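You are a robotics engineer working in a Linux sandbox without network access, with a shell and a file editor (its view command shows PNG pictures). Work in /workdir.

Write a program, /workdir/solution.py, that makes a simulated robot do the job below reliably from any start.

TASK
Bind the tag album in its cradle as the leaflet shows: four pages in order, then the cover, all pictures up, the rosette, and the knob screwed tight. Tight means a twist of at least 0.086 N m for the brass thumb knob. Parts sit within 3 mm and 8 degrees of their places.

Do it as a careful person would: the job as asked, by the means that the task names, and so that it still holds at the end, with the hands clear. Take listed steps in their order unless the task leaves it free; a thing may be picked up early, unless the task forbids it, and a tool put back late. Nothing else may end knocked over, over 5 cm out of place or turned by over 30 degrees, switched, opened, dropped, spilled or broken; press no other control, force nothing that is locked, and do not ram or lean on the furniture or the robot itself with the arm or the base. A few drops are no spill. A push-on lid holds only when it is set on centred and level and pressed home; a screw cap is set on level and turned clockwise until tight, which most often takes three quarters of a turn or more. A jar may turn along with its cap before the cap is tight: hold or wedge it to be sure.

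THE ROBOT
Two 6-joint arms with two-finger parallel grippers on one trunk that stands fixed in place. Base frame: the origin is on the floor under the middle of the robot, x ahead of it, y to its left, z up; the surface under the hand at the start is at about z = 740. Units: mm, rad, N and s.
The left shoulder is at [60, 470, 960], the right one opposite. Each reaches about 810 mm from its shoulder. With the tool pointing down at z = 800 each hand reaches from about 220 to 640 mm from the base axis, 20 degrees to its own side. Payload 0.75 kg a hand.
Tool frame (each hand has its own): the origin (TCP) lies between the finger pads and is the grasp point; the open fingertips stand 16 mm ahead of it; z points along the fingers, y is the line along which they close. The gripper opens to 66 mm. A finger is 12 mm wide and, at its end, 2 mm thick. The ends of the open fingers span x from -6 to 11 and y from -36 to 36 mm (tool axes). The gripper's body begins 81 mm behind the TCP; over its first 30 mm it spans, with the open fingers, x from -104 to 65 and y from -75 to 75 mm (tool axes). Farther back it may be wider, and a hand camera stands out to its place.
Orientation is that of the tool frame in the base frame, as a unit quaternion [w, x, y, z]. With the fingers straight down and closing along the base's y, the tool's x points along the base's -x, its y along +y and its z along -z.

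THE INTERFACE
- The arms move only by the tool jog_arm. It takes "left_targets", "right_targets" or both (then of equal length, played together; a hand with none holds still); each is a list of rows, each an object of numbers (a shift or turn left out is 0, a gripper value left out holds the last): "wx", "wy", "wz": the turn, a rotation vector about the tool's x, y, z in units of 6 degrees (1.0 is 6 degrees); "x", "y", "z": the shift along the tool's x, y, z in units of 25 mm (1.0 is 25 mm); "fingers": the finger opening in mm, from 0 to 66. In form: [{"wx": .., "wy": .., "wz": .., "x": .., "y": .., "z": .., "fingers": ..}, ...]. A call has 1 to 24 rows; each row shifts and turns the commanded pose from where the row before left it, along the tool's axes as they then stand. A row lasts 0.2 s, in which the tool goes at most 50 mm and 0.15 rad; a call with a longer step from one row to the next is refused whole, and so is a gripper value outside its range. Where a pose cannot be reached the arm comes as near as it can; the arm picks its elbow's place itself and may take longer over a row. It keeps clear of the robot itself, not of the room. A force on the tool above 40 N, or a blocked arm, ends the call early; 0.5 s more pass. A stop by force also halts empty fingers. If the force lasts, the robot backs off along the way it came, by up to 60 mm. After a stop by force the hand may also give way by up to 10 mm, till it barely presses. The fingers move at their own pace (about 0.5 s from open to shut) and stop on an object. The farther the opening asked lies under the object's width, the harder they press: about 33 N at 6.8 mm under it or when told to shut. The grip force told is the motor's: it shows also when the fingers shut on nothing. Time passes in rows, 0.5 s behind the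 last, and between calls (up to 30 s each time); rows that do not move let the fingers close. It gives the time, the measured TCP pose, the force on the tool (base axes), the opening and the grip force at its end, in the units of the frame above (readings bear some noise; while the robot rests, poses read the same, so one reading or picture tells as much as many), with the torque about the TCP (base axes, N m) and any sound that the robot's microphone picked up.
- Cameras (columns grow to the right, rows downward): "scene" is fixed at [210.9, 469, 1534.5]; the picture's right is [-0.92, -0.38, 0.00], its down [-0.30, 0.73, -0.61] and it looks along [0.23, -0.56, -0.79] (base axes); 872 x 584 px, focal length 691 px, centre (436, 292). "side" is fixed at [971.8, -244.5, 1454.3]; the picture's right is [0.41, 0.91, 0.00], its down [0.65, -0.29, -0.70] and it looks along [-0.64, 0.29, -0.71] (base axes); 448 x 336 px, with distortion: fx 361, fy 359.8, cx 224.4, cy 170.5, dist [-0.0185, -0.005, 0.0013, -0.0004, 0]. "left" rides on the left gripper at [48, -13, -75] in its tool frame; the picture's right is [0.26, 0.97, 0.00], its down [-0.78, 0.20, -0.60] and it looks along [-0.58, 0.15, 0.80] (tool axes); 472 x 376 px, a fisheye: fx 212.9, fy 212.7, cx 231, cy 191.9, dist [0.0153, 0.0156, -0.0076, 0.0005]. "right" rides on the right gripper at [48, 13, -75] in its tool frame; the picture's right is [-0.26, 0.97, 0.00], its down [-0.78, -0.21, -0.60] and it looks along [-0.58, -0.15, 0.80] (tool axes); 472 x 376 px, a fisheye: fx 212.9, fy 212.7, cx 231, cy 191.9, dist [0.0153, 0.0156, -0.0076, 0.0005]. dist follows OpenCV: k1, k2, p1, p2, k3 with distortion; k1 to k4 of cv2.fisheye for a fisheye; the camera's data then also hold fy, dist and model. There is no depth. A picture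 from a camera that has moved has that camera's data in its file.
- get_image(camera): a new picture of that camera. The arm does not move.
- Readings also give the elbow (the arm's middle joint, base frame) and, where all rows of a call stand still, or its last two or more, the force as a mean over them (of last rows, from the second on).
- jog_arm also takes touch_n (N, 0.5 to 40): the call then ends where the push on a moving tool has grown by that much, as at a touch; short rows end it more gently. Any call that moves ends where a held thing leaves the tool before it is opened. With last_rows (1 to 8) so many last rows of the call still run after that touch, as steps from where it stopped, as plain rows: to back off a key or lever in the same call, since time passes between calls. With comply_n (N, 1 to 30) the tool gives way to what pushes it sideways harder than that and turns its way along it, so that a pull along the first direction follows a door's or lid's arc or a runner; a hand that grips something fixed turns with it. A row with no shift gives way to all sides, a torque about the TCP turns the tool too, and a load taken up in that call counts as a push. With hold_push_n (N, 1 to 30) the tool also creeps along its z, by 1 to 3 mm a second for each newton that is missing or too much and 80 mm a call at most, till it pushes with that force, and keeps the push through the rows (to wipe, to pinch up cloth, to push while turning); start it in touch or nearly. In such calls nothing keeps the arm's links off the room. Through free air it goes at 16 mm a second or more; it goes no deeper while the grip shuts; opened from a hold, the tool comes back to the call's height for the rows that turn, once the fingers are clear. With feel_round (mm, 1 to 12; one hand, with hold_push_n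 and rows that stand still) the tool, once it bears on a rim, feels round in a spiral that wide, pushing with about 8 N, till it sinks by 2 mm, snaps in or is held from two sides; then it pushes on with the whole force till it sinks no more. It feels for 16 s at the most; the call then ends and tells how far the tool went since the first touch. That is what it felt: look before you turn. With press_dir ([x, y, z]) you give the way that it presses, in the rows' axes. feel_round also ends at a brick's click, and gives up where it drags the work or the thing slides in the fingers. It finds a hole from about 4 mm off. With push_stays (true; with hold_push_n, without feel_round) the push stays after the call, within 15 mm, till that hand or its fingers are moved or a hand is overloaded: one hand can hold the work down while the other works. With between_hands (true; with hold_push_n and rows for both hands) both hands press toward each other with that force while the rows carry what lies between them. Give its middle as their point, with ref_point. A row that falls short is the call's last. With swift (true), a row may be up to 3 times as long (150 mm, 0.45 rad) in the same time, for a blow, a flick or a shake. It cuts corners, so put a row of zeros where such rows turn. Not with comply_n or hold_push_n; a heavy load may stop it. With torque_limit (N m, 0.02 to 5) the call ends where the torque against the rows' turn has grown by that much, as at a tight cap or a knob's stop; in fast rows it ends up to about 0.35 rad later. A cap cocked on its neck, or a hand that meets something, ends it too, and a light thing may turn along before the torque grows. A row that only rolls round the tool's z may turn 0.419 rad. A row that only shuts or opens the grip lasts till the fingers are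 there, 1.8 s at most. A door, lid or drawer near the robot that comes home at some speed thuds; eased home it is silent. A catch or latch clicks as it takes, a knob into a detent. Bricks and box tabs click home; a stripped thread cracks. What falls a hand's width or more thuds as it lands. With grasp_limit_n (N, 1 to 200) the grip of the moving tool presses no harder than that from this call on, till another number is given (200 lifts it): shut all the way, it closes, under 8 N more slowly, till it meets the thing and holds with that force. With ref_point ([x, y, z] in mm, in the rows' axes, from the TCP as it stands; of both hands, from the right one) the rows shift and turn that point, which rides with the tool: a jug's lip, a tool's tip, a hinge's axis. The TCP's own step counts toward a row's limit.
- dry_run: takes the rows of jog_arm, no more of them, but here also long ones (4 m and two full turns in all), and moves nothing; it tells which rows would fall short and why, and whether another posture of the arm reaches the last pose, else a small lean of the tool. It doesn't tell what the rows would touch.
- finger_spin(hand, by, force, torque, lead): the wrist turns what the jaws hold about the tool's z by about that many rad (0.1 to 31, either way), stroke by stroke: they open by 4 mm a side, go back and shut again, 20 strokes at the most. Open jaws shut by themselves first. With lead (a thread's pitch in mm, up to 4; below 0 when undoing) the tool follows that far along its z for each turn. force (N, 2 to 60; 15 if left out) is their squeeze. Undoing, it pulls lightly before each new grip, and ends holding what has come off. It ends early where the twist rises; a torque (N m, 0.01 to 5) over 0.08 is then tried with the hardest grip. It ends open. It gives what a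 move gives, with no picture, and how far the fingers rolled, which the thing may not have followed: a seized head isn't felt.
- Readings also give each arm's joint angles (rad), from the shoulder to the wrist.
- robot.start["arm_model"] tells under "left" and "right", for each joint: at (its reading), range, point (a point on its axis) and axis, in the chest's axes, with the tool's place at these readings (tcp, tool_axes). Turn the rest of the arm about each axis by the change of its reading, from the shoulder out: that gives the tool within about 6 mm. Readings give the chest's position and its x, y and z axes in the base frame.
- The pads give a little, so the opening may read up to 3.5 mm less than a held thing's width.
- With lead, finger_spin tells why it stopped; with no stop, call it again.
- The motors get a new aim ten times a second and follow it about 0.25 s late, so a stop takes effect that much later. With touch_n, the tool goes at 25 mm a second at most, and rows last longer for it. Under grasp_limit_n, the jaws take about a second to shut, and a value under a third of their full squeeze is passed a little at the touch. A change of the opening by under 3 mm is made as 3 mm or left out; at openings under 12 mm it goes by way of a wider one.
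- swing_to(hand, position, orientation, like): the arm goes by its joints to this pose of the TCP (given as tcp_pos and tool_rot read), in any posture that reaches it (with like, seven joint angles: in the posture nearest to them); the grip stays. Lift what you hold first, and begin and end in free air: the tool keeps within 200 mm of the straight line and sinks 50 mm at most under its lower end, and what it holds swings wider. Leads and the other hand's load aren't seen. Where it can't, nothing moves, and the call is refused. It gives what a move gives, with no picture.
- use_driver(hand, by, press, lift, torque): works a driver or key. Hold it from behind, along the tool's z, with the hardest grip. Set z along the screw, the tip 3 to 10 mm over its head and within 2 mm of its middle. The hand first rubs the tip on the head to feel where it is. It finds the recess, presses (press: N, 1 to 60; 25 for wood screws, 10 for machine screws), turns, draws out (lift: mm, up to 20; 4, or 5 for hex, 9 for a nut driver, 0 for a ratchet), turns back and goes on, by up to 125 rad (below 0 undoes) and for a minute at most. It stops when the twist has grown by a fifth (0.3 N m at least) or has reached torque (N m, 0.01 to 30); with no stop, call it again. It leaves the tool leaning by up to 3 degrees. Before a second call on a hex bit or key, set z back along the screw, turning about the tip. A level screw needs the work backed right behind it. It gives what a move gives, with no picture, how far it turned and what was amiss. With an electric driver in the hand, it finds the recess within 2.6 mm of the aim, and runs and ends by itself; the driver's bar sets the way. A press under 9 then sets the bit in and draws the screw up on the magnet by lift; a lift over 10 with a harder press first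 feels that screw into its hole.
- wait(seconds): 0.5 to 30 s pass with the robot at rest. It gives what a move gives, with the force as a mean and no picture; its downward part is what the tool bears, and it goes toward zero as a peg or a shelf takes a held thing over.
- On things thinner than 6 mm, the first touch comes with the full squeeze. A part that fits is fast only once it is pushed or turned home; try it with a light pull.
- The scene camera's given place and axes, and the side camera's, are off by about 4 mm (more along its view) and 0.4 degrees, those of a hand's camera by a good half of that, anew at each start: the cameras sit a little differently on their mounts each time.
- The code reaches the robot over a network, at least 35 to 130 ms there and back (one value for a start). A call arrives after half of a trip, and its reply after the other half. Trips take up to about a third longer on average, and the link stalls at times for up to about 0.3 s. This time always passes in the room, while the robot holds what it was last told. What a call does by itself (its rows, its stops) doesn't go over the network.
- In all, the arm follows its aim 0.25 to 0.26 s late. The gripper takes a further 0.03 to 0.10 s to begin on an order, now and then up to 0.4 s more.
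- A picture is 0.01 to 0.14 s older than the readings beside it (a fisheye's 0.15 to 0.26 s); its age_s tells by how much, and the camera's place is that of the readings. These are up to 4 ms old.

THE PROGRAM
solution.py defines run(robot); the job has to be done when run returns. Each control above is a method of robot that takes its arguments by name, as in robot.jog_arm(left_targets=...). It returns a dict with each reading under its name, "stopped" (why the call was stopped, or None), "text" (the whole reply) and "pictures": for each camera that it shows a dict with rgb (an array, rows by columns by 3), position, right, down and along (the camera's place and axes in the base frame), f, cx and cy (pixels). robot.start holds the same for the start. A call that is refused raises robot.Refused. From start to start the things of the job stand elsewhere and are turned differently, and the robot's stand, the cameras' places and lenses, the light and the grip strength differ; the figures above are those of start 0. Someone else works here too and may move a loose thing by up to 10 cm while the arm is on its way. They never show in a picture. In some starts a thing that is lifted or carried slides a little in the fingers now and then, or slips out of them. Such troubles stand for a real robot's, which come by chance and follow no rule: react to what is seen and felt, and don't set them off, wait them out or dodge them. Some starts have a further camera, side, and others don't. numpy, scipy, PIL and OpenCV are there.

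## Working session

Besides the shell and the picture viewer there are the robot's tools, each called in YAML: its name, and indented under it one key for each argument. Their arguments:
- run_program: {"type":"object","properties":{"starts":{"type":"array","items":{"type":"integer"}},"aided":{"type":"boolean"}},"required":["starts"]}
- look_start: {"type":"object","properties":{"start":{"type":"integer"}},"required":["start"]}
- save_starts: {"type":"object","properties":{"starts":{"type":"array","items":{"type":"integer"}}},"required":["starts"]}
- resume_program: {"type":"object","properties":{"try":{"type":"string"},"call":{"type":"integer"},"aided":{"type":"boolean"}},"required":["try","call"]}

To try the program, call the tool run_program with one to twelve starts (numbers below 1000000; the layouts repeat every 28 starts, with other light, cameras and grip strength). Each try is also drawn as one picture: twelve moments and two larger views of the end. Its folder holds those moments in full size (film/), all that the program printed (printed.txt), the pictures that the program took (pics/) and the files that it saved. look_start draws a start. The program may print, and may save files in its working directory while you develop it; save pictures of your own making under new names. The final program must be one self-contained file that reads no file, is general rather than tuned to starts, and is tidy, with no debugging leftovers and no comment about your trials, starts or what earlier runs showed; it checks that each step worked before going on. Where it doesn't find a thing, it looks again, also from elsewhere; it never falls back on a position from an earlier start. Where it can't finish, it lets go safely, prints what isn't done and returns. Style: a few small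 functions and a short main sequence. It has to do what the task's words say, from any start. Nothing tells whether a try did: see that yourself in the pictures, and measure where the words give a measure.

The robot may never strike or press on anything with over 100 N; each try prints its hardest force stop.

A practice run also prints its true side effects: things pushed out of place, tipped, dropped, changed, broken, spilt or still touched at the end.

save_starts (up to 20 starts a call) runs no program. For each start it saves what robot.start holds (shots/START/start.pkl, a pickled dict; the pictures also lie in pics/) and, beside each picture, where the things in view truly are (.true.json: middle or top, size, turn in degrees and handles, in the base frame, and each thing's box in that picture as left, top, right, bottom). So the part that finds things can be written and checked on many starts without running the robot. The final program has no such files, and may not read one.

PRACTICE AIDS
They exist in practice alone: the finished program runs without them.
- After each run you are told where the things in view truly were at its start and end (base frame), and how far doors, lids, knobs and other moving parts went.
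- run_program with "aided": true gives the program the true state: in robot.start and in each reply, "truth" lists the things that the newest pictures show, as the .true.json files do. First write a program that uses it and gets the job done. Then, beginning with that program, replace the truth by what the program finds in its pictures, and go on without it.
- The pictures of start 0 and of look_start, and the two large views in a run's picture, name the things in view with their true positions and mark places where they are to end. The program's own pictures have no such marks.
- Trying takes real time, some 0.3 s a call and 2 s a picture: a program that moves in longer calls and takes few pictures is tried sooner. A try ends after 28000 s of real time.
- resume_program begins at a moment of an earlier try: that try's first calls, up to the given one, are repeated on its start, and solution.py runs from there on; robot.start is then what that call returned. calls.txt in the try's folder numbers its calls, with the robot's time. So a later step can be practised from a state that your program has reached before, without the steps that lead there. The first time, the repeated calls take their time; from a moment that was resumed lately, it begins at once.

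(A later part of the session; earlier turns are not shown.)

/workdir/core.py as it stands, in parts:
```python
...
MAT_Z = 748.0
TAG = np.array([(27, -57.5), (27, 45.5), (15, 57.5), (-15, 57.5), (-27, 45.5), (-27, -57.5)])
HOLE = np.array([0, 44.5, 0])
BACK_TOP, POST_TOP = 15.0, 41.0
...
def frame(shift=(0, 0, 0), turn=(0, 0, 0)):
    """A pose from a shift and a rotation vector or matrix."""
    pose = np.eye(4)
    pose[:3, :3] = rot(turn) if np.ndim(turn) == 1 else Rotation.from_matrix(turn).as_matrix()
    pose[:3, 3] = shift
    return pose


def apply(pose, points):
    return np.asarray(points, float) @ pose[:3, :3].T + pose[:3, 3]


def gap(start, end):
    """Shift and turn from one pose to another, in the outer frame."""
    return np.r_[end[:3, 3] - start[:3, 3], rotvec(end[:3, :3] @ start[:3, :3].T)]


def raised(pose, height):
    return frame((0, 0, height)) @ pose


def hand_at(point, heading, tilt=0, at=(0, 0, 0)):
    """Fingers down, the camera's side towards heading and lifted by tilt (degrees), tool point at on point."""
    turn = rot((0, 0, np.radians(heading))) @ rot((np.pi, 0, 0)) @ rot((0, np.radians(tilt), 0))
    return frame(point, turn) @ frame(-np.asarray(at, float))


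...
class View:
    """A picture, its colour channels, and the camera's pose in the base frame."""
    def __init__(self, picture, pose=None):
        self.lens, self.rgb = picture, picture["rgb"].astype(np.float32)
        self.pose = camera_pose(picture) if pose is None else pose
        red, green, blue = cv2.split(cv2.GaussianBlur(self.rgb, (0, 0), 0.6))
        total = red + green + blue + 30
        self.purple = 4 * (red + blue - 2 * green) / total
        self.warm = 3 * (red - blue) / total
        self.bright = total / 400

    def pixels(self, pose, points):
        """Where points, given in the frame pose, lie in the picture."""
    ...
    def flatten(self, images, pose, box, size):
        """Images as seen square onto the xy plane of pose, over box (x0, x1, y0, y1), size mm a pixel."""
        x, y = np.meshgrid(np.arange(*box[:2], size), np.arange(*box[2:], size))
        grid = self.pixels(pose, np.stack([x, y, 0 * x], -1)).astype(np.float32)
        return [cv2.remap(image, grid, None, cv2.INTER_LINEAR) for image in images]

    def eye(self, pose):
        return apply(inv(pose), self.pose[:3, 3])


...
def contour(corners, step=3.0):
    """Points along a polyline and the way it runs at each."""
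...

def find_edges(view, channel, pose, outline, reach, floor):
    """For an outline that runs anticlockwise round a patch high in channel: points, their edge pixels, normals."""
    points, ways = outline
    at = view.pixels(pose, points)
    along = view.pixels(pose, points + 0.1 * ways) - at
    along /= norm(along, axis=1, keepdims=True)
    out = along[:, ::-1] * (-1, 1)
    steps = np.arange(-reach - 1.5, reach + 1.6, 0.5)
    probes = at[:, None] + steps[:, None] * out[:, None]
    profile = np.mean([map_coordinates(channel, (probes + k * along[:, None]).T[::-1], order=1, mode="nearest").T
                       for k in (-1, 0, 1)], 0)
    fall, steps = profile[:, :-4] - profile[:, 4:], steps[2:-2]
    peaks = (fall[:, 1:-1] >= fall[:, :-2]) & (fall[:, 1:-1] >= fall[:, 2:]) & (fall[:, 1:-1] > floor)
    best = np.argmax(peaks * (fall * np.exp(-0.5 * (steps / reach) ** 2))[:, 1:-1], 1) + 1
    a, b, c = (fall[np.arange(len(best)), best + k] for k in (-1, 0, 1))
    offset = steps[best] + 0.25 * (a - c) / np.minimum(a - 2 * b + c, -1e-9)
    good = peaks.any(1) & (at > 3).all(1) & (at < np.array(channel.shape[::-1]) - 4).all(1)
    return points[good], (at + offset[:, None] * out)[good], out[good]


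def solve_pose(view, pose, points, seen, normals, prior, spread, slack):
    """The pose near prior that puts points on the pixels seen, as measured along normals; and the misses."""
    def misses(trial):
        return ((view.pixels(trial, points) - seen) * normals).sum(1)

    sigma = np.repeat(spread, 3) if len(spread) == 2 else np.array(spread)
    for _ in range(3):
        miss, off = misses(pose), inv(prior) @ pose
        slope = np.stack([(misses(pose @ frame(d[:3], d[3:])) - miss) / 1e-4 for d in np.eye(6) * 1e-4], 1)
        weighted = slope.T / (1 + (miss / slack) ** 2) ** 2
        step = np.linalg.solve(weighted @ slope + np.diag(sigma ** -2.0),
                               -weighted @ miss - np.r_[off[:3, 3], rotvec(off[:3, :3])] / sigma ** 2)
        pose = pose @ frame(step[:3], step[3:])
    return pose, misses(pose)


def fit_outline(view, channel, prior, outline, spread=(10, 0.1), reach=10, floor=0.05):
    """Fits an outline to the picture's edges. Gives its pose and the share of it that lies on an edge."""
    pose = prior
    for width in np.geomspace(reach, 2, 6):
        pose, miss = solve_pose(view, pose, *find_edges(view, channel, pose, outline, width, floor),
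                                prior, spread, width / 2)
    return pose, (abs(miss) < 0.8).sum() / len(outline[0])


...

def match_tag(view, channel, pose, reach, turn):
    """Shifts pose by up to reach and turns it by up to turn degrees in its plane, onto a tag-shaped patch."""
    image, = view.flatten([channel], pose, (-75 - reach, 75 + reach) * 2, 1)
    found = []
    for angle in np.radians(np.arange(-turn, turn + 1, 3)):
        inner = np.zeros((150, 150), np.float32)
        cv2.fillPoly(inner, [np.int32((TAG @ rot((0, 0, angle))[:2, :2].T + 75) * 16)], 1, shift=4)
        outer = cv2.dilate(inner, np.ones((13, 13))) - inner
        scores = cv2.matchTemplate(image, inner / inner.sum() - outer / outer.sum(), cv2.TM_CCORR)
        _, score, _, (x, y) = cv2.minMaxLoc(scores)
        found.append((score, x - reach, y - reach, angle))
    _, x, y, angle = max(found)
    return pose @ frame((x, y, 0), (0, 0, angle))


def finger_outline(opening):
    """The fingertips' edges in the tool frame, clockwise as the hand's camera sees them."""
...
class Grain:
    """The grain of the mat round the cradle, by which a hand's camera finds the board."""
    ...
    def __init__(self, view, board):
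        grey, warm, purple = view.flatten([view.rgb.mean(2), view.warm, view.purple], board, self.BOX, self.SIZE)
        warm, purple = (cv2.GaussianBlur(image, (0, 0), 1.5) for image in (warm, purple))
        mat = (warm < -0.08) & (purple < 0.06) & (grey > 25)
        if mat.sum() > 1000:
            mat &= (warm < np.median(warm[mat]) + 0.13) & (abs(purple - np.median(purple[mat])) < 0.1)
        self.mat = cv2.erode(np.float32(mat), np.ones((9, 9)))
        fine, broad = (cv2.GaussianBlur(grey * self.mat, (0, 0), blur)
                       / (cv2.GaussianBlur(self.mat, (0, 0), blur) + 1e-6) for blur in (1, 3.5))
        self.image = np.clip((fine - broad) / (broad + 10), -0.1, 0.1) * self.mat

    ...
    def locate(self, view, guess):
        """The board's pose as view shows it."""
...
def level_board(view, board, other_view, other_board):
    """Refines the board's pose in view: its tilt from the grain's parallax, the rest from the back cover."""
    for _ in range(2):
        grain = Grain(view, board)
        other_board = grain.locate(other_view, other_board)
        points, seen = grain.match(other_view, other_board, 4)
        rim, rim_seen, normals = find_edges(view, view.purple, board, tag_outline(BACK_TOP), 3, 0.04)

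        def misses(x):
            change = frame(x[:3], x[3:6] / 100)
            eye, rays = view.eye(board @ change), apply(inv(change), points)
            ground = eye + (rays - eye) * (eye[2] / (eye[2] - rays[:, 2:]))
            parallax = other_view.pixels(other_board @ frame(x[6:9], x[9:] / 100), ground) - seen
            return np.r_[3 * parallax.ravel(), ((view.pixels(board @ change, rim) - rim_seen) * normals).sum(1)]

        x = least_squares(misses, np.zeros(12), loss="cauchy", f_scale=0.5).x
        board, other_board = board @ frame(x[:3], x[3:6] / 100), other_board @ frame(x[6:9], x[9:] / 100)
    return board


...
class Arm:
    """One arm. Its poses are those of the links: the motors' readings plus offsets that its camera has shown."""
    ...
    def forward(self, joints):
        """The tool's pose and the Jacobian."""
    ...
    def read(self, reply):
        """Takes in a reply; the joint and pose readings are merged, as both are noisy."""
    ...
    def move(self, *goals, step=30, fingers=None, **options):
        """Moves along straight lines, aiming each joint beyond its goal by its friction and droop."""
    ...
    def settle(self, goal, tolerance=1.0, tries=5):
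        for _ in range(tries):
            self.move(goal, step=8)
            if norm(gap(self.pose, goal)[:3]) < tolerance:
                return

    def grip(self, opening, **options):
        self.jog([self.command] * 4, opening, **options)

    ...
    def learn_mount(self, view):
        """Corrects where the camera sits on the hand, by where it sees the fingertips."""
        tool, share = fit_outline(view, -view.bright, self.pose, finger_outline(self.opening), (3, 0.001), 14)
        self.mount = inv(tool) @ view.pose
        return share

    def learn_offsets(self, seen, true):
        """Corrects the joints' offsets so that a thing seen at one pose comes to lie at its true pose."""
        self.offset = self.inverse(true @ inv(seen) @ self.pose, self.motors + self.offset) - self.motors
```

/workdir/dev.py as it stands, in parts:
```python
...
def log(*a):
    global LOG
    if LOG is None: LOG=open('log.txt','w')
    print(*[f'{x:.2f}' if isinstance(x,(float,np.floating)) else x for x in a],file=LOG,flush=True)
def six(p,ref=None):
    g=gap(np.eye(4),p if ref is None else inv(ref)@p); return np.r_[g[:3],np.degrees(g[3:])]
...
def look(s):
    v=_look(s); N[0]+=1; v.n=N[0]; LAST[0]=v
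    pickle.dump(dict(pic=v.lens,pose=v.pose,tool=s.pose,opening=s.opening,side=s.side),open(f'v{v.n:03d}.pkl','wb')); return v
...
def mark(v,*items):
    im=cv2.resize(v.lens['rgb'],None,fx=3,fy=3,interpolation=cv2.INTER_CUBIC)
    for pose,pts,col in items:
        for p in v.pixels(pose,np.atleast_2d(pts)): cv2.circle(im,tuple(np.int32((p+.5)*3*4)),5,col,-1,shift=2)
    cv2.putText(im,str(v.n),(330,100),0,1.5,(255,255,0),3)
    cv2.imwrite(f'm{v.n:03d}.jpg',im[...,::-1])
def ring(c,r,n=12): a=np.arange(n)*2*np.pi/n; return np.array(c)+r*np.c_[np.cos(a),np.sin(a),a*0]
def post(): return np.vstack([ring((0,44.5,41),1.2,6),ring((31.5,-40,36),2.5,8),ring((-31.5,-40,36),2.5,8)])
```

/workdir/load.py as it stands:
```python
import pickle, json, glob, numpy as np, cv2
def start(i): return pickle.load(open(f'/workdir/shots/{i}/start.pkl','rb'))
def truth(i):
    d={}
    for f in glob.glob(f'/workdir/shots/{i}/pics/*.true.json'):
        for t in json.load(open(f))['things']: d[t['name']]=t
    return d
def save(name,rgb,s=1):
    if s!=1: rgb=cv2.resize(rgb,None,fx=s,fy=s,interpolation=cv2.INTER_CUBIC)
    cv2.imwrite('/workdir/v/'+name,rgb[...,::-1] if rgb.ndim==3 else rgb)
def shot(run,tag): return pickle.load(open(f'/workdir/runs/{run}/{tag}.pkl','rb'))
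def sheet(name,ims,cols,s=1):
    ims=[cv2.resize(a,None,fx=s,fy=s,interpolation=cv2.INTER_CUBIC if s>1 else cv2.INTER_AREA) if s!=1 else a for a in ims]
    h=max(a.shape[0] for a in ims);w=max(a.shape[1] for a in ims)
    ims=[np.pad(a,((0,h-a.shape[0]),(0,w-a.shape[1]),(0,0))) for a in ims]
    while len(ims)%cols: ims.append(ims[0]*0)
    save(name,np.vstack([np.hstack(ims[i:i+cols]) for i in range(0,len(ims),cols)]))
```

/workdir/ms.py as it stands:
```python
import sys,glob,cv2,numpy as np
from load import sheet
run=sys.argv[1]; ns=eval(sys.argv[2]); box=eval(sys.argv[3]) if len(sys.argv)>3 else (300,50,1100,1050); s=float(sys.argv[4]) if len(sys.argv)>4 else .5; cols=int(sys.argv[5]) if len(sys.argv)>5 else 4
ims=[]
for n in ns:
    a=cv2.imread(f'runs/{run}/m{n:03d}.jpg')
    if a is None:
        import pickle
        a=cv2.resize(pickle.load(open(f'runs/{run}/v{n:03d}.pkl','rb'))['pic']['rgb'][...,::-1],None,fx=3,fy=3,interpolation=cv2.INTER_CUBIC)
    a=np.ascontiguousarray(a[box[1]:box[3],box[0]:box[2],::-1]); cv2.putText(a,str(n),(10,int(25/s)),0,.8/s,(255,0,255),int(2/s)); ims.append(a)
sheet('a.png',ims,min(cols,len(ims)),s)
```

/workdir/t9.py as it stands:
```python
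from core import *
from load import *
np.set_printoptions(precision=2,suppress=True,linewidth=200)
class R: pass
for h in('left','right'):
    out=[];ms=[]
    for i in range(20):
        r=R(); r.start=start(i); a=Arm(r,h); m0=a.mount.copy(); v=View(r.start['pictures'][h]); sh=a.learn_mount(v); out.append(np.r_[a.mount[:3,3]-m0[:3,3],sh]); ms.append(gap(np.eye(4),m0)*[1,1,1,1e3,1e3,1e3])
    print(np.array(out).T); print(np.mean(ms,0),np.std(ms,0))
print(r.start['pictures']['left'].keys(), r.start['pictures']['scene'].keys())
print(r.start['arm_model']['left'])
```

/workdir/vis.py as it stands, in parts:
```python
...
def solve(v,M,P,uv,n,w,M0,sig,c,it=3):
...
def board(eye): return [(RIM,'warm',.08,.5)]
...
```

View /workdir/v/a.png

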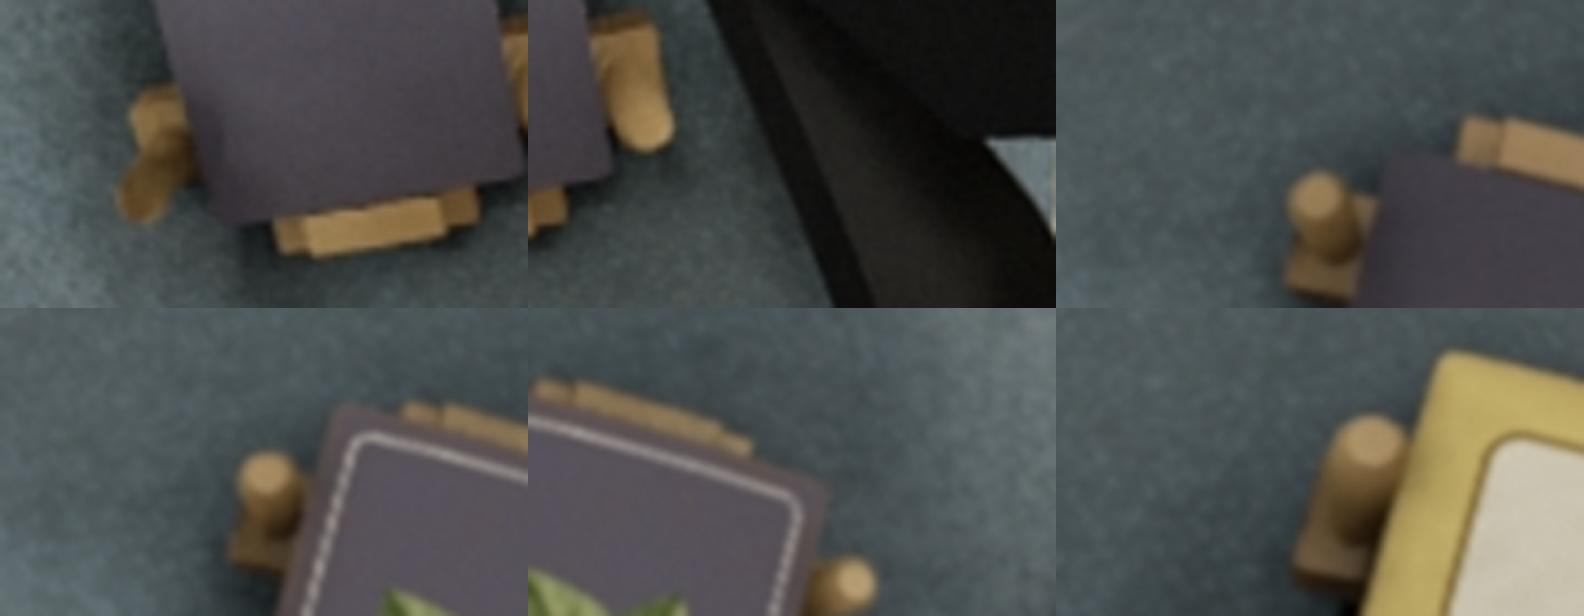

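```bash
cd /workdir; grep -B9 -A5 "^in 34" runs/007_start7/log.txt | cut -c1-150; python3 ms.py 007_start7 "[31,33,34,35]"
```

```text
hi 32 board [-0.   0.4 -0.2  0.1  0.1 -0.1] slid [-0.1  0.5  0.1 -0.8  0.1 -0. ] 0.77 hole [ 2.4 -0.8 55. ] ang [-0.7  0.1 -0.1]
   [ 0.2 -0.4 47.8]
lo 33 board [-0.  -0.   0.  -0.  -0.1  0.1] slid [-0.   0.   0.1  0.  -0.2  0. ] 0.79 hole [-0.8  0.7 49.4] ang [ 0.2 -0.1  0.2]
   44.00 [-1.4 -0.  43.9]
   42.00 [ 0.9  0.1 42.8]
   40.00 [ 0.8 -1.1 41.8]
   38.00 [ 0.8 -1.3 40.9]
   36.00 [-0.8  1.2 32.6]
   34.00 [-0.6  0.8 31.3]
in 34 board [-0.1 -0.1  0.2  0.  -0.  -0. ] slid [-0.5 -1.3  2.9  5.4 -7.2 -0.3] 0.63 hole [-1.  -0.6 40.3] ang [ 5.5 -7.  -0.3]
   32.00 [-0.8  0.5 34.7]
   30.00 [ 0.7 -0.8 33.9]
   28.00 [ 1.2 -1.  33.4]
down 35 board [ 0.1  0.  -0.6  0.  -0.   0.1] slid [ 0.2  0.8 -2.7  0.4  7.4 -0.1] 0.88 hole [ 1.7 -0.5 33.5] ang [-0.   7.3 -0.4]
END 36 [ 0.1  0.1  2.2  0.3  0.9 -0.5] 0.95
```

View /workdir/v/a.png

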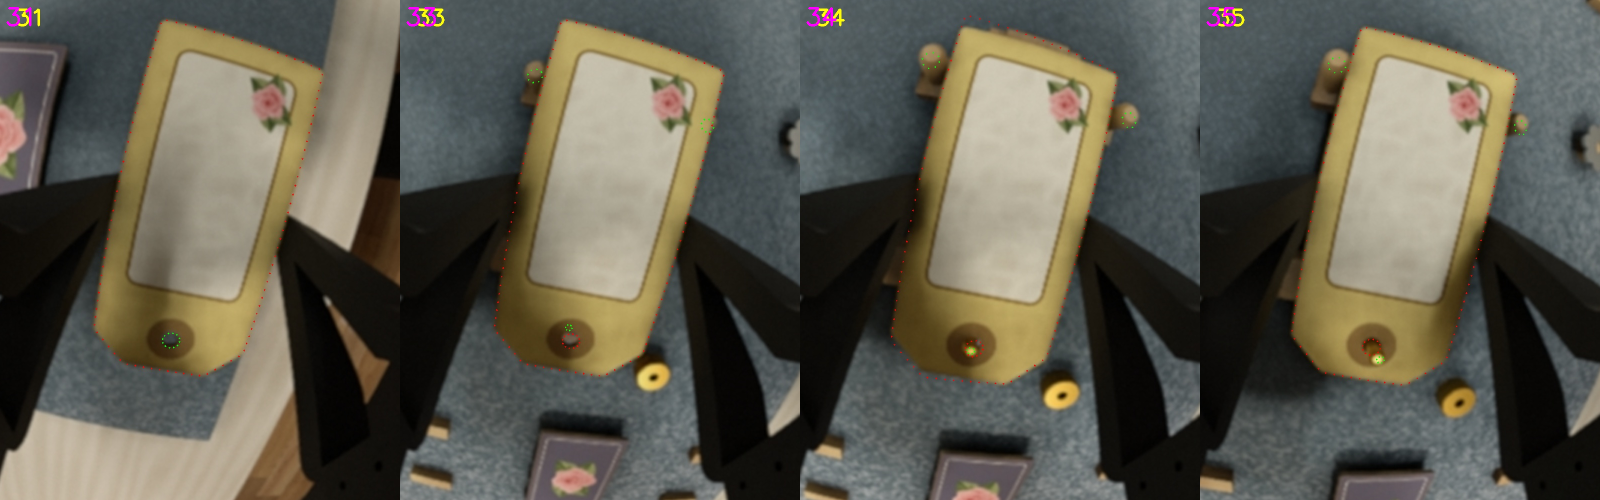

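```bash
cd /workdir; python3 - <<'E'
import re
s=open('core.py').read()
a=s.index('def find_edges'); b=s.index('def solve_pose')
s=s[:a]+'''def find_edges(view, pose, outline, reach):
    """Points of an outline, the pixels where its edge is seen near them, and the edge's normals there.

    The edge is sought in the blend of colours that best tells the outline's inside from its outside.
    """
    points, ways = outline
    at = view.pixels(pose, points)
    along = view.pixels(pose, points + 0.1 * ways) - at
    along /= norm(along, axis=1, keepdims=True)
    across = along[:, ::-1] * (-1, 1)
    steps = np.arange(-reach - 1.5, reach + 1.6, 0.5)
    probes = at[:, None] + steps[:, None] * across[:, None]
    colours = np.mean([cv2.remap(view.tones, np.float32(probes + k * along[:, None]), None, cv2.INTER_LINEAR,
                                 borderMode=cv2.BORDER_REPLICATE) for k in (-1, 0, 1)], 0)
    inside, outside = colours[:, 0], colours[:, -1]
    contrast = np.median(inside, 0) - np.median(outside, 0)
    blend = np.linalg.solve(np.cov(inside.T) + np.cov(outside.T) + 0.002 * np.eye(3), contrast)
    profile = colours @ blend / (contrast @ blend + 1e-9)
    fall, steps = profile[:, :-4] - profile[:, 4:], steps[2:-2]
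    peaks = (fall[:, 1:-1] >= fall[:, :-2]) & (fall[:, 1:-1] >= fall[:, 2:]) & (fall[:, 1:-1] > 0.15)
    best = np.argmax(peaks * (fall * np.exp(-0.5 * (steps / reach) ** 2))[:, 1:-1], 1) + 1
    a, b, c = (fall[np.arange(len(best)), best + k] for k in (-1, 0, 1))
    offset = steps[best] + 0.25 * (a - c) / np.minimum(a - 2 * b + c, -1e-9)
    good = peaks.any(1) & (at > 3).all(1) & (at < np.array(view.tones.shape[1::-1]) - 4).all(1)
    return points[good], (at + offset[:, None] * across)[good], across[good]


'''+s[b:]
a=s.index('def fit_outline'); b=s.index('def match_tag')
s=s[:a]+'''def fit_outlines(view, prior, outlines, spread=(10, 0.1), reach=8):
    """Fits a thing's outlines to the picture. Gives its pose and the share of them that lies on an edge."""
    pose = prior
    for width in np.geomspace(reach, 2, 6):
        edges = zip(*(find_edges(view, pose, outline, width) for outline in outlines))
        pose, miss = solve_pose(view, pose, *map(np.vstack, edges), prior, spread, width / 2)
    return pose, (abs(miss) < 0.8).sum() / sum(len(points) for points, _ in outlines)


def tag_outline(height=0.0):
    return contour([(*corner, height) for corner in [*TAG, TAG[0]]])


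def circle(radius, centre=(0, 0, 0), count=32):
    angles = np.arange(count) * 2 * np.pi / count
    outward = np.c_[np.cos(angles), np.sin(angles), 0 * angles]
    return centre + radius * outward, np.cross((0, 0, 1), outward)


'''+s[b:]
s=s.replace('''        red, green, blue = cv2.split(cv2.GaussianBlur(self.rgb, (0, 0), 0.6))
''','''        smooth = cv2.GaussianBlur(self.rgb, (0, 0), 0.6)
        self.tones = np.log(smooth + 40)
        red, green, blue = cv2.split(smooth)
''')
s=s.replace("find_edges(view, view.purple, board, tag_outline(BACK_TOP), 3, 0.04)","find_edges(view, board, tag_outline(BACK_TOP), 3)")
s=s.replace("fit_outline(view, -view.bright, self.pose, finger_outline(self.opening), (3, 0.001), 14)","fit_outlines(view, self.pose, [finger_outline(self.opening)], (3, 0.001), 14)")
open('core.py','w').write(s)
E
python3 t9.py | head -10
cat > t10.py <<'E'
from dev import *
import sys
def V(run,n):
    d=pickle.load(open(f'runs/{run}/v{n:03d}.pkl','rb')); v=View(d['pic'],d['pose']); v.tool=d['tool']; v.side=d['side']; v.n=n; return v
if __name__=='__main__':
  for run in('007_start7','007_start10'):
    for k in range(5):
        v=V(run,7+8*k); held=inv(hand_at((0,0,-1),90 if v.side=='right' else -90,20,(3,0,11)))
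        O=[tag_outline(),circle(8.25,HOLE)]
        t,s=fit_outlines(v,v.tool@held,O,(5,.1),10); held=inv(v.tool)@t
        t1,s1=fit_outlines(v,t,O[:1],(5,.1),4); e,s2=fit_outlines(v,t1,O[1:],(5,5,.01,.0001,.0001,.0001),4); h,s3=fit_outlines(v,t1,[circle(3,HOLE)],(5,5,.01,.0001,.0001,.0001),3)
        P,seen,nn=find_edges(v,e,O[1],3); rr=((seen-v.pixels(e,P))*nn).sum(1).mean()
        out=[]
        for n in range(8,12):
            v=V(run,n+8*k); t,s=fit_outlines(v,v.tool@held,O,(3,.1),6); g=six(t,v.tool@held); out.append(f'{g[2]:4.1f} {g[3]:4.1f} {g[4]:4.1f} ({s:.2f})')
        np.set_printoptions(precision=2); print(k,f'{s1:.2f}',six(e,t1)[:2],six(h,t1)[:2],f'{rr:.2f}',' | '.join(out))
E
python3 t10.py
```

```text
[[ 0.23  2.6  -2.15 -0.06  1.49 -1.96 -0.91 -1.01 -0.77  2.31 -0.75 -0.   -1.57  4.03  1.92  2.24  0.92 -1.41  0.28 -1.59]
 [-1.02 -3.15 -0.38  0.95  4.17  1.17  2.29 -0.77  1.9  -0.3  -2.59  2.81 -1.04  1.14  0.59 -0.26  1.2  -0.6  -0.79 -0.04]
 [ 2.54 -3.28  2.27 -1.12 -3.15 -1.49  6.19  0.5  -0.07 -4.97 -1.71 -0.61 -0.23  1.24 -2.16 -1.18 -2.37 -0.91 -1.51 -0.25]
 [ 0.87  0.93  0.87  0.97  0.95  0.96  0.85  0.98  0.9   0.98  0.91  0.9   0.91  0.95  0.91  0.96  0.87  0.84  0.97  0.95]]
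[  47.69  -12.64  -76.07 -543.76 -418.73 1264.12] [0.16 0.13 0.2  0.77 1.14 0.96]
[[-5.05 -3.9  -1.27 -0.78  0.27  1.25 -3.72  2.61  0.85 -0.64 -1.49 -5.42  0.52 -0.82  1.48  1.81  0.87 -0.93  1.    0.16]
 [ 0.46  1.52  1.81  1.7   1.22  1.24 -0.65  1.06  0.42 -3.17  1.24  0.71  0.02 -0.32  0.5  -0.73  0.92 -2.3   3.   -1.93]
 [-0.72  1.14  3.71 -0.12 -0.09 -1.38  1.35 -0.42  0.29  2.04 -0.51 -1.32 -0.27  2.85 -0.57 -3.18  2.17  2.43  1.31 -0.21]
 [ 0.89  1.    0.9   0.92  0.95  0.89  0.99  0.99  0.91  0.92  0.93  0.84  0.91  0.9   0.91  1.    0.99  0.87  0.93  0.96]]
[  48.03   12.62  -75.32 -448.24 -582.6  1759.17] [0.74 0.72 0.21 0.81 1.25 1.13]
0 0.99 [-0.05 -0.69] [-0.07 -0.61] -0.06 -0.1  0.3 -0.1 (0.93) | -0.2  0.2 -0.0 (0.98) | -0.1  1.5  0.0 (0.94) | -0.2  1.0  0.2 (0.94)
1 0.97 [-0.47 -0.43] [-0.54 -0.1 ] -0.35 -0.3 -0.4 -0.0 (0.94) | -0.3 -0.3 -0.1 (0.90) | -0.3 -0.2  0.1 (0.87) | -0.6 -0.0 -0.1 (0.83)
2 0.75 [0.45 0.47] [0.44 0.55] 0.25  0.7  0.4  2.5 (0.89) |  1.2  0.6  3.1 (0.99) |  1.4  2.1  3.1 (0.96) |  1.3  1.9  3.4 (0.96)
3 0.90 [-0.47 -0.  ] [-0.04 -0.4 ] -0.57  0.1 -0.2  1.5 (0.85) |  0.2 -0.3  1.5 (0.89) |  0.4  5.3  1.8 (0.80) |  0.9  5.8 -0.1 (0.75)
4 0.86 [-0.29 -0.27] [-0.16  0.15] 0.47 -0.3 -0.5 -0.1 (0.80) | -0.1 -0.2  0.2 (0.81) | -0.0 -0.1  0.5 (0.78) | -0.1 -0.0  0.2 (0.79)
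0 0.99 [-0.06 -0.73] [-0.12 -0.69] -0.11 -0.2  0.2 -0.1 (0.93) | -0.2  0.2 -0.1 (0.89) | -0.2  0.1 -0.0 (0.94) | -0.4 -0.2  0.2 (0.91)
1 0.98 [-0.3  -0.54] [-0.46 -0.31] -0.23 -0.2 -0.5  0.4 (0.94) | -0.4 -0.4  0.4 (0.91) | -0.3 -0.1  0.3 (0.93) | -0.4 -0.1  0.1 (0.84)
2 0.75 [0.51 0.38] [0.56 0.41] 0.33 -0.3 -0.3  1.3 (0.75) |  1.1  0.6  3.3 (0.96) |  1.2  1.0  3.4 (0.96) |  1.1  1.0  3.5 (0.93)
3 0.92 [-0.52 -0.15] [-0.34  0.04] -0.36  0.1 -0.3  1.2 (0.90) |  0.1 -0.2  1.4 (0.91) |  0.3 -0.2  1.3 (0.93) |  0.2  0.0  1.3 (0.91)
4 0.92 [-0.3  -0.17] [-0.44  0.22] 0.43 -0.1 -0.4  0.2 (0.89) | -0.2 -0.2  0.2 (0.87) | -0.1 -0.2 -0.0 (0.86) | -0.1 -0.1 -0.3 (0.88)
```

```bash
cd /workdir; python3 - <<'E'
s=open('core.py').read()
a=s.index('    colours = np.mean('); b=s.index('    fall, steps = profile')
s=s[:a]+'''    colours = np.mean([cv2.remap(view.smooth, np.float32(probes + k * along[:, None]), None, cv2.INTER_LINEAR,
                                 borderMode=cv2.BORDER_REPLICATE) for k in (-1, 0, 1)], 0) + 30
    inside, outside = colours[:, 0], colours[:, -1]
    usual = np.log(inside) if reach < 2.5 else np.median(np.log(inside), 0)
    contrast = usual - np.log(outside)
    blend = contrast @ inv(np.cov(np.log(inside).T) + 0.003 * np.eye(3))
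    blend /= np.maximum((blend * contrast).sum(1), 0.12 * norm(blend, axis=1))[:, None] + 1e-9
    profile = np.einsum("psc,pc->ps", colours, 2 * blend / (inside + outside))
'''+s[b:]
s=s.replace('''        smooth = cv2.GaussianBlur(self.rgb, (0, 0), 0.6)
        self.tones = np.log(smooth + 40)
        red, green, blue = cv2.split(smooth)
''','''        self.smooth = cv2.GaussianBlur(self.rgb, (0, 0), 0.6)
        red, green, blue = cv2.split(self.smooth)
''').replace('view.tones','view.rgb').replace("fall[:, 1:-1] > 0.15","fall[:, 1:-1] > 0.25")
open('core.py','w').write(s)
E
python3 t9.py | sed -n '3,4p;8,9p'; python3 t10.py
```

```text
 [ 1.34 -4.39  1.19 -2.23 -4.19 -2.69  5.05 -0.85 -1.08 -5.92 -3.06 -1.87 -1.22 -0.37 -2.99 -2.54 -3.45 -2.13 -2.82 -1.76]
 [ 0.82  0.87  0.8   0.8   0.89  0.93  0.82  0.95  0.86  0.97  0.87  0.87  0.89  0.88  0.85  0.88  0.88  0.88  0.91  0.87]]
 [-1.7  -0.14  2.61 -1.33 -1.15 -2.22  0.28 -1.54 -1.3   0.93 -1.59 -2.48 -1.2   1.56 -1.69 -4.3   0.69  1.36  0.15 -1.4 ]
 [ 0.89  0.82  0.87  0.9   0.87  0.87  0.87  0.88  0.87  0.91  0.91  0.83  0.87  0.83  0.87  0.92  0.89  0.85  0.83  0.9 ]]
0 1.00 [-0.   -0.54] [-0.03 -0.47] 0.19  0.0  0.1 -0.0 (0.98) | -0.0  0.1  0.0 (0.99) |  0.1  1.4  0.1 (0.96) |  0.0  1.1  0.1 (0.99)
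1 0.99 [-0.13 -0.47] [-0.04 -0.35] -0.03  0.0 -0.1  0.2 (0.99) |  0.0  0.0  0.1 (0.95) |  0.0 -0.1  0.2 (0.98) | -0.1  0.1  0.0 (0.93)
2 0.82 [ 0.01 -0.49] [-0.04 -0.42] 0.20 -0.0  0.2  0.2 (0.96) | -0.0  0.1  0.2 (0.99) |  0.1  1.5  0.4 (0.98) |  0.1  1.4  0.7 (0.98)
3 1.00 [-0.14 -0.32] [ 0.04 -0.32] -0.14  0.0 -0.2  0.5 (0.92) |  0.0 -0.2  0.5 (0.99) |  0.4  5.5  0.5 (0.91) |  0.5  5.8 -0.1 (0.96)
4 0.98 [-0.16 -0.44] [ 0.03 -0.35] 0.22 -0.1 -0.3 -0.1 (0.90) | -0.1  0.1 -0.2 (0.91) |  0.0  0.2  0.1 (0.90) | -0.0  0.2  0.1 (0.88)
0 1.00 [-0.01 -0.56] [-0.07 -0.51] 0.16 -0.1  0.0 -0.1 (0.99) | -0.0  0.1 -0.1 (0.97) | -0.1  0.0 -0.0 (1.00) | -0.1 -0.1  0.1 (0.94)
1 0.99 [-0.   -0.54] [-0.02 -0.46] 0.08  0.0 -0.0  0.3 (0.95) | -0.0  0.1  0.2 (0.99) | -0.0  0.1  0.2 (0.99) | -0.1  0.0  0.0 (0.91)
2 0.86 [ 0.35 -0.1 ] [ 0.39 -0.05] -0.03  0.0  0.0  0.3 (0.96) |  0.0 -0.1  0.6 (0.97) |  0.1  0.3  0.6 (0.98) |  0.1  0.3  0.8 (0.99)
3 1.00 [-0.13 -0.32] [ 0.01 -0.24] -0.03  0.0 -0.1  0.4 (0.96) |  0.0 -0.0  0.5 (1.00) |  0.1  0.1  0.5 (1.00) |  0.1  0.1  0.3 (1.00)
4 1.00 [-0.15 -0.48] [-0.07 -0.4 ] 0.18 -0.0 -0.2  0.0 (0.95) | -0.1 -0.0 -0.1 (0.94) | -0.1  0.2 -0.1 (0.91) |  0.0  0.2 -0.3 (0.89)
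```

```bash
cd /workdir; sed -i 's/HOLE = np.array(\[0, 44.5, 0\])/HOLE = np.array([0, 44.0, 0])/' core.py; sed -i 's/ring((0,44.5,41)/ring((0,44,41)/' dev.py; cat > t11.py <<'E'
from t10 import *
from load import sheet
ims=[]
for run,c,k in(('007_start7',(444,-15),(-56,83)),('007_start10',(444,35),(-113,-15))):
    B=frame((*c,748))
    for n,xy,z in((3,(-100,-60),12),(5,(-100,-60),12),(44,(-100,-60),12),(3,k,11),(12,k,11),(44,k,11)):
        v=V(run,n); a,=v.flatten([v.lens['rgb']],B@frame((*xy,z)),(-26,26,-26,26),.2); ims.append(a[::-1])
sheet('a.png',ims,6)
E
python3 t11.py; python3 - <<'E'
import sys; sys.path.insert(0,'/workdir')
from load import *
for n,t in truth(7).items(): print(n,t['size'],t.get('foot_top_z'))
E
```

```text
pink tag page [115.0, 54.0, 2.0] [758.0, 760.0]
green tag page [115.0, 54.0, 2.0] [758.0, 760.0]
blue tag page [115.0, 54.0, 2.0] [758.0, 760.0]
yellow tag page [115.0, 54.0, 2.0] [758.0, 760.0]
album front cover [115.0, 54.0, 3.0] [758.0, 761.0]
rosette washer [25.0, 25.0, 2.0] [758.0, 760.0]
brass thumb knob [19.0, 18.0, 11.0] [748.0, 759.0]
album back cover [115.0, 54.0, 29.0] [760.0, 789.0]
album project board [700.0, 300.0, 44.0] [740.0, 784.0]
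```

View /workdir/v/a.png

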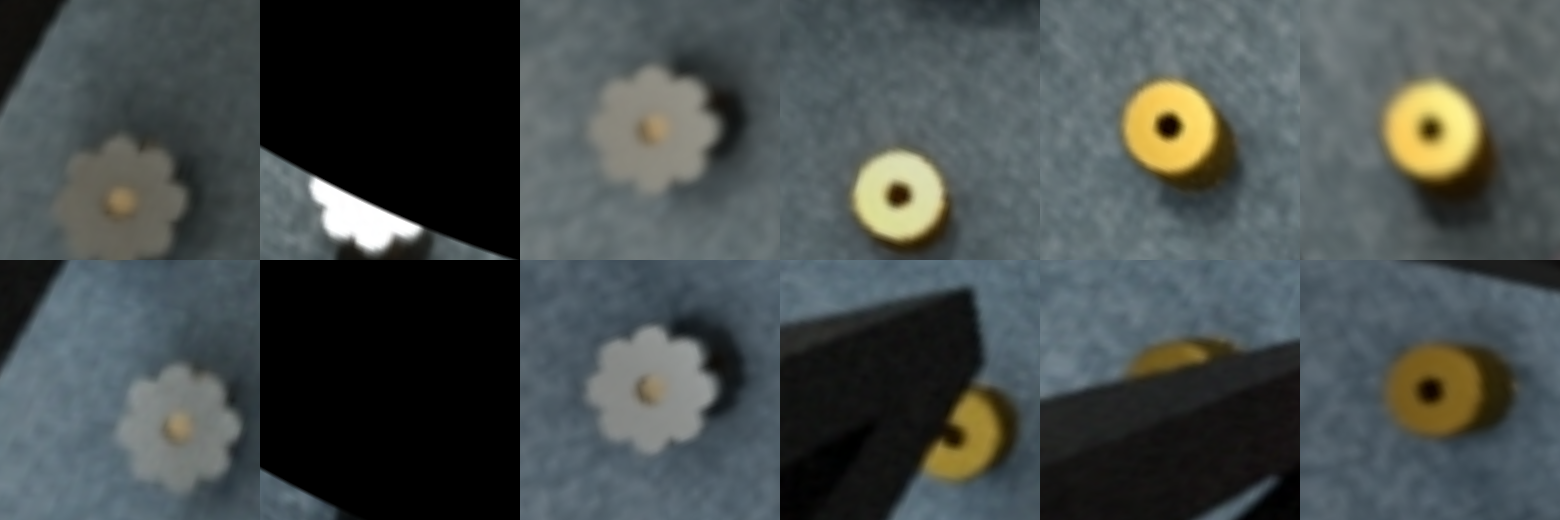

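```bash
cd /workdir; cat > exp1.py <<'E'
from dev import *
RED,GRN=(255,0,0),(0,255,0)
def petals():
    P,W=circle(3.7,(8.9,0,0),20); k=[-3,-2,-1,0,1,2,3]
    return [np.vstack([apply(frame(turn=(0,0,i*np.pi/4)),X[k]) for i in range(8)]) for X in(P,W)]
class Part:
    def __init__(s,name,home,thick,outl,hole,width,ch='bright',pinch=(3,0,11),depth=1.2,tilt=20,pitch=0):
        s.__dict__.update(locals())
TO=[tag_outline(),circle(8.25,HOLE)]
def tagp(n,xy,th=2.5,ch='bright'): return Part(n,(*xy,10+th),th,TO,HOLE,54,ch,pitch=3)
PARTS=[tagp('pink',(-105,-190)),tagp('green',(70,190)),tagp('blue',(30,-190)),tagp('yellow',(-130,190)),tagp('cover',(-30,190),2.8,'purple'),
 Part('rosette',(-100,-60,12),2,[petals(),circle(2.65,count=12)],np.zeros(3),25)]
KNOB=Part('knob',None,11,[circle(9.1),circle(2.65,count=16)],np.zeros(3),18,pinch=(1,0,12),depth=3,tilt=0)
def pts(p): return np.vstack([o[0] for o in p.outl])
def calibrate(arm,board):
    h=90 if arm.side=='right' else -90
    arm.move(board@hand_at((-35,0,100),h,20))
    a=arm.look()
    seen=match_tag(a,a.purple,raised(board,BACK_TOP),35,9)@frame((0,0,-BACK_TOP))
    seen,share=fit_outlines(a,seen,[tag_outline(BACK_TOP)],(10,.1),10)
    mark(a,(seen,tag_outline(BACK_TOP)[0],RED),(seen,post(),GRN)); log('A',six(seen,board),share)
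    arm.learn_offsets(seen,board)
    arm.move(board@hand_at((0,0,65),h,20))
    b=arm.look()
    s2,share=fit_outlines(b,board,[tag_outline(BACK_TOP)],(10,.05),12)
    s3=level_board(b,s2,a,seen)
    mark(b,(s3,tag_outline(BACK_TOP)[0],RED),(s3,post(),GRN)); log('B',six(s2,board),share,'level',six(s3,s2))
    arm.grain=Grain(b,s3); arm.learn_offsets(s3,board); arm.board=board; log('offs',arm.offset*1000)
def match_disc(v,pose,r,reach):
    im,=v.flatten([np.minimum(v.warm,.1)],pose,(-25-reach,25+reach)*2,.5)
    y,x=np.mgrid[-25:25:.5,-25:25:.5]; d=np.hypot(x,y); a=np.float32((d<r)&(d>3)); b=np.float32((d>r+1)&(d<r+7))
    _,_,_,(i,j)=cv2.minMaxLoc(cv2.matchTemplate(im,a/a.sum()-b/b.sum(),cv2.TM_CCORR)); return pose@frame((i/2-reach,j/2-reach,0))
def pick(arm,p,force,h=None):
    h=h or (90 if arm.side=='right' else -90); guess=arm.board@frame(p.home); tag=p.width==54
    grasp=hand_at((0,0,-p.depth),h,p.tilt,p.pinch)
    arm.move(raised(guess@grasp,65),raised(guess@grasp,30),fingers=min(66,p.width+16))
    v=arm.look()
    if tag: t=match_tag(v,getattr(v,p.ch),guess,15,9); sp=(10,.03)
    else: arm.board=arm.grain.locate(v,arm.board); guess=arm.board@frame(p.home); t=match_disc(v,guess,p.width/2,12); sp=(5,5,.1,.001,.001,.1 if p.thick<5 else .001)
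    t,share=fit_outlines(v,t,p.outl,sp,5); log('hover',v.n,six(t,guess),share); mark(v,(t,pts(p),RED))
    arm.move(raised(t@grasp,10),step=10)
    v=arm.look()
    if not tag: b=arm.grain.locate(v,arm.board); t=b@inv(arm.board)@t; arm.board=b
    t2,share=fit_outlines(v,t,p.outl,sp,6); log('low',six(t2,t),share); t=t2; mark(v,(t,pts(p),RED))
    arm.settle(t@grasp,1.3); log(' at0',gap(t@grasp,arm.pose)[:3])
    arm.grip(0,grasp_limit_n=force); arm.grip(0); log('grip',arm.opening,arm.reply[arm.side+'_grip_force'])
    if not tag:
        v=arm.look(); b=arm.grain.locate(v,arm.board); t=b@inv(arm.board)@t; arm.board=b
        t2,share=fit_outlines(v,t,p.outl,sp,8); log('shut',six(t2,t),share); t=t2; mark(v,(t,pts(p),RED))
    held=inv(arm.pose)@t
    arm.move(raised(arm.pose,45),step=15)
    v=arm.look(); t2,share=fit_outlines(v,arm.pose@held,p.outl,(5,.1) if tag else (3,3,.3,.05,.05,.1),8); log('held',v.n,six(t2,arm.pose@held),share,arm.opening); mark(v,(t2,pts(p),RED))
    return inv(arm.pose)@t2
def place(arm,p,held,stack,release=True):
    tag=p.width==54; under=p.hole-(0,0,p.thick)
    def check(name):
        nonlocal held
        v=arm.look(); b=arm.grain.locate(v,arm.board); t,share=fit_outlines(v,arm.pose@held,p.outl,(3,.1) if tag else (3,3,.3,.05,.05,.1),6)
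        log(name,v.n,'slid',six(t,arm.pose@held),share,'hole',apply(inv(b)@t,under)-HOLE,'ang',six(t,b)[3:])
        mark(v,(t,pts(p),RED),(b,post(),GRN)); arm.board=b; held=inv(arm.pose)@t
    goal=lambda z:arm.board@frame(HOLE+(0,0,z),(-np.radians(p.pitch),0,0))@frame(-under)@inv(held)
    err=lambda:apply(inv(arm.board)@arm.pose@held,under)-HOLE
    arm.move(goal(POST_TOP+18)); check('hi')
    arm.move(goal(POST_TOP+9),step=8)
    arm.move(goal(POST_TOP+5),step=8); check('lo'); tr=[]
    for i in range(12):
        arm.move(goal(err()[2]-2),step=8); tr.append(err())
        if err()[2]<POST_TOP-5: break
    log('  ',*tr); check('in'); tr=[]
    low=stack+(4 if tag else 6 if p.thick<5 else 0.5)
    for i in range(10):
        if err()[2]<low+1: break
        arm.move(goal(max(low,err()[2]-5)),step=4); tr.append(err())
    log('  ',*tr); check('down')
    if not release: return
    arm.grip(min(66,p.width+10))
    arm.move(raised(arm.pose,40),step=10)
    v=arm.look(); b=arm.grain.locate(v,arm.board); seat=b@frame(HOLE+(0,0,stack)-under); t,share=fit_outlines(v,seat,p.outl,(5,.1),8); arm.board=b
    log('END',v.n,six(t,seat),share); mark(v,(t,pts(p),RED),(b,post(),GRN))
E
cat > solution.py <<'E'
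import sys; sys.path.insert(0,'/workdir')
from exp1 import *
def run(robot):
    tr={t['name']:np.array(t['centre']) for t in robot.start['truth']}
    c=tr['album back cover']; board=frame((c[0],c[1],MAT_Z)); force=200 if c[1]>0 else 20
    L,R=Arm(robot,'left'),Arm(robot,'right')
    for a in(L,R): log('mount',a.learn_mount(View(robot.start['pictures'][a.side])))
    park={L:hand_at((330,300,900),-90,20),R:hand_at((330,-300,900),90,20)}
    R.move(park[R]); calibrate(L,board); L.move(raised(L.pose,30),park[L]); calibrate(R,board)
    stack=BACK_TOP
    for arm,p in zip((R,L,R,L,L,R),PARTS):
        log('=====',p.name)
        held=pick(arm,p,force); place(arm,p,held,stack); stack+=p.thick
        arm.move(raised(arm.pose,20),park[arm])
    KNOB.home=(*(tr['brass thumb knob']-c)[:2],11); log('===== knob')
    held=pick(L,KNOB,force,270 if KNOB.home[1]>70 else 180); place(L,KNOB,held,stack,False)
    pickle.dump([{k:v for k,v in a.__dict__.items() if k not in('robot','reply')} for a in(L,R)],open('arms.pkl','wb'))
    for i in range(3):
        r=robot.finger_spin(hand='left',by=12,force=20,torque=0.12,lead=1.0); L.read(r); log(r['stopped'],[l for l in r['text'].split('\n') if not l.startswith(('right','chest'))]); L.command=L.forward(L.motors)[0]
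        v=L.look()
        if r['stopped']: break
    L.move(raised(L.pose,50),step=10); L.look()
E
```

```text
(no output)
```

run_program:
  starts: [7,10]
  aided: true

```text
start 7: the program crashed; ended at 199 s after 189 calls; force stops 1, the hardest at 40 N; side effects: album blue is still touched; album yellow is still touched; picture: runs/008_start7/film.png
truly, at the start (base frame, mm): pink tag page middle [339.0, -205.0, 759.0], turned -90.0 degrees; green tag page middle [514.0, 175.0, 759.0], turned -90.0 degrees; blue tag page middle [474.0, -205.0, 759.0], turned -90.0 degrees; yellow tag page middle [314.0, 175.0, 759.0], turned -90.0 degrees; album front cover middle [414.0, 175.0, 759.0], turned -90.0 degrees; rosette washer middle [344.0, -75.0, 759.0], turned -90.0 degrees; brass thumb knob middle [388.0, 68.0, 753.0], turned -96.0 degrees; album back cover middle [444.0, -15.0, 774.0], turned -90.0 degrees; album project board middle [414.0, -15.0, 762.0], turned -90.0 degrees
truly, at the end (base frame, mm): pink tag page middle [411.0, -25.0, 778.0], turned -76.0 degrees; green tag page middle [441.0, -14.0, 778.0], turned -95.0 degrees; blue tag page middle [423.0, -25.0, 783.0], turned -84.0 degrees; yellow tag page middle [444.0, -16.0, 787.0], turned -90.0 degrees; album front cover middle [414.0, 175.0, 759.0], turned -90.0 degrees; rosette washer middle [344.0, -75.0, 759.0], turned -90.0 degrees; brass thumb knob middle [388.0, 68.0, 753.0], turned -96.0 degrees; album back cover middle [444.0, -16.0, 774.0], turned -90.0 degrees; album project board middle [414.0, -15.0, 762.0], turned -90.0 degrees; album leaflet middle [741.0, -4.0, 873.0], turned -95.0 degrees
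Traceback (most recent call last):
  File "solution.py", line 13, in run
    held=pick(arm,p,force); place(arm,p,held,stack); stack+=p.thick
                            ~~~~~^^^^^^^^^^^^^^^^^^
  File "/workdir/exp1.py", line 73, in place
    arm.move(goal(max(low,err()[2]-5)),step=4); tr.append(err())
    ~~~~~~~~^^^^^^^^^^^^^^^^^^^^^^^^^^^^^^^^^^
  File "/workdir/core.py", line 361, in move
    self.jog([self.forward(aim)[0] for aim in aims + aims[-1:]], fingers, **options)
    ~~~~~~~~^^^^^^^^^^^^^^^^^^^^^^^^^^^^^^^^^^^^^^^^^^^^^^^^^^^^^^^^^^^^^^^^^^^^^^^^
  File "/workdir/core.py", line 350, in jog
    raise Trouble(self.reply["stopped"])
core.Trouble: stopped in row 3 (left hand): the force on the tool passed its limit at 40 N (the readings are from after the stop); the commanded pose is now the measured one

start 10: the program crashed; ended at 21 s after 14 calls; force stops 0; side effects: none; picture: runs/008_start10/film.png
truly, at the start (base frame, mm): pink tag page middle [339.0, -155.0, 759.0], turned -90.0 degrees; green tag page middle [514.0, 225.0, 759.0], turned -90.0 degrees; blue tag page middle [474.0, -155.0, 759.0], turned -90.0 degrees; yellow tag page middle [314.0, 225.0, 759.0], turned -90.0 degrees; album front cover middle [414.0, 225.0, 759.0], turned -90.0 degrees; rosette washer middle [344.0, -25.0, 759.0], turned -90.0 degrees; brass thumb knob middle [331.0, 20.0, 753.0], turned 150.0 degrees; album back cover middle [444.0, 35.0, 774.0], turned -90.0 degrees; album project board middle [414.0, 35.0, 762.0], turned -90.0 degrees
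truly, at the end (base frame, mm): pink tag page middle [339.0, -155.0, 759.0], turned -90.0 degrees; green tag page middle [514.0, 225.0, 759.0], turned -90.0 degrees; blue tag page middle [474.0, -155.0, 759.0], turned -90.0 degrees; yellow tag page middle [314.0, 225.0, 759.0], turned -90.0 degrees; album front cover middle [414.0, 225.0, 759.0], turned -90.0 degrees; rosette washer middle [344.0, -25.0, 759.0], turned -90.0 degrees; brass thumb knob middle [331.0, 20.0, 753.0], turned 150.0 degrees; album back cover middle [444.0, 35.0, 774.0], turned -90.0 degrees; album project board middle [414.0, 35.0, 762.0], turned -90.0 degrees; album leaflet middle [733.0, -64.0, 873.0], turned -89.0 degrees
Traceback (most recent call last):
  File "solution.py", line 9, in run
    R.move(park[R]); calibrate(L,board); L.move(raised(L.pose,30),park[L]); calibrate(R,board)
                                                                            ~~~~~~~~~^^^^^^^^^
  File "/workdir/exp1.py", line 26, in calibrate
    s3=level_board(b,s2,a,seen)
  File "/workdir/core.py", line 266, in level_board
    other_board = grain.locate(other_view, other_board)
  File "/workdir/core.py", line 258, in locate
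    raise Trouble("the mat's grain does not match")
core.Trouble: the mat's grain does not match
```

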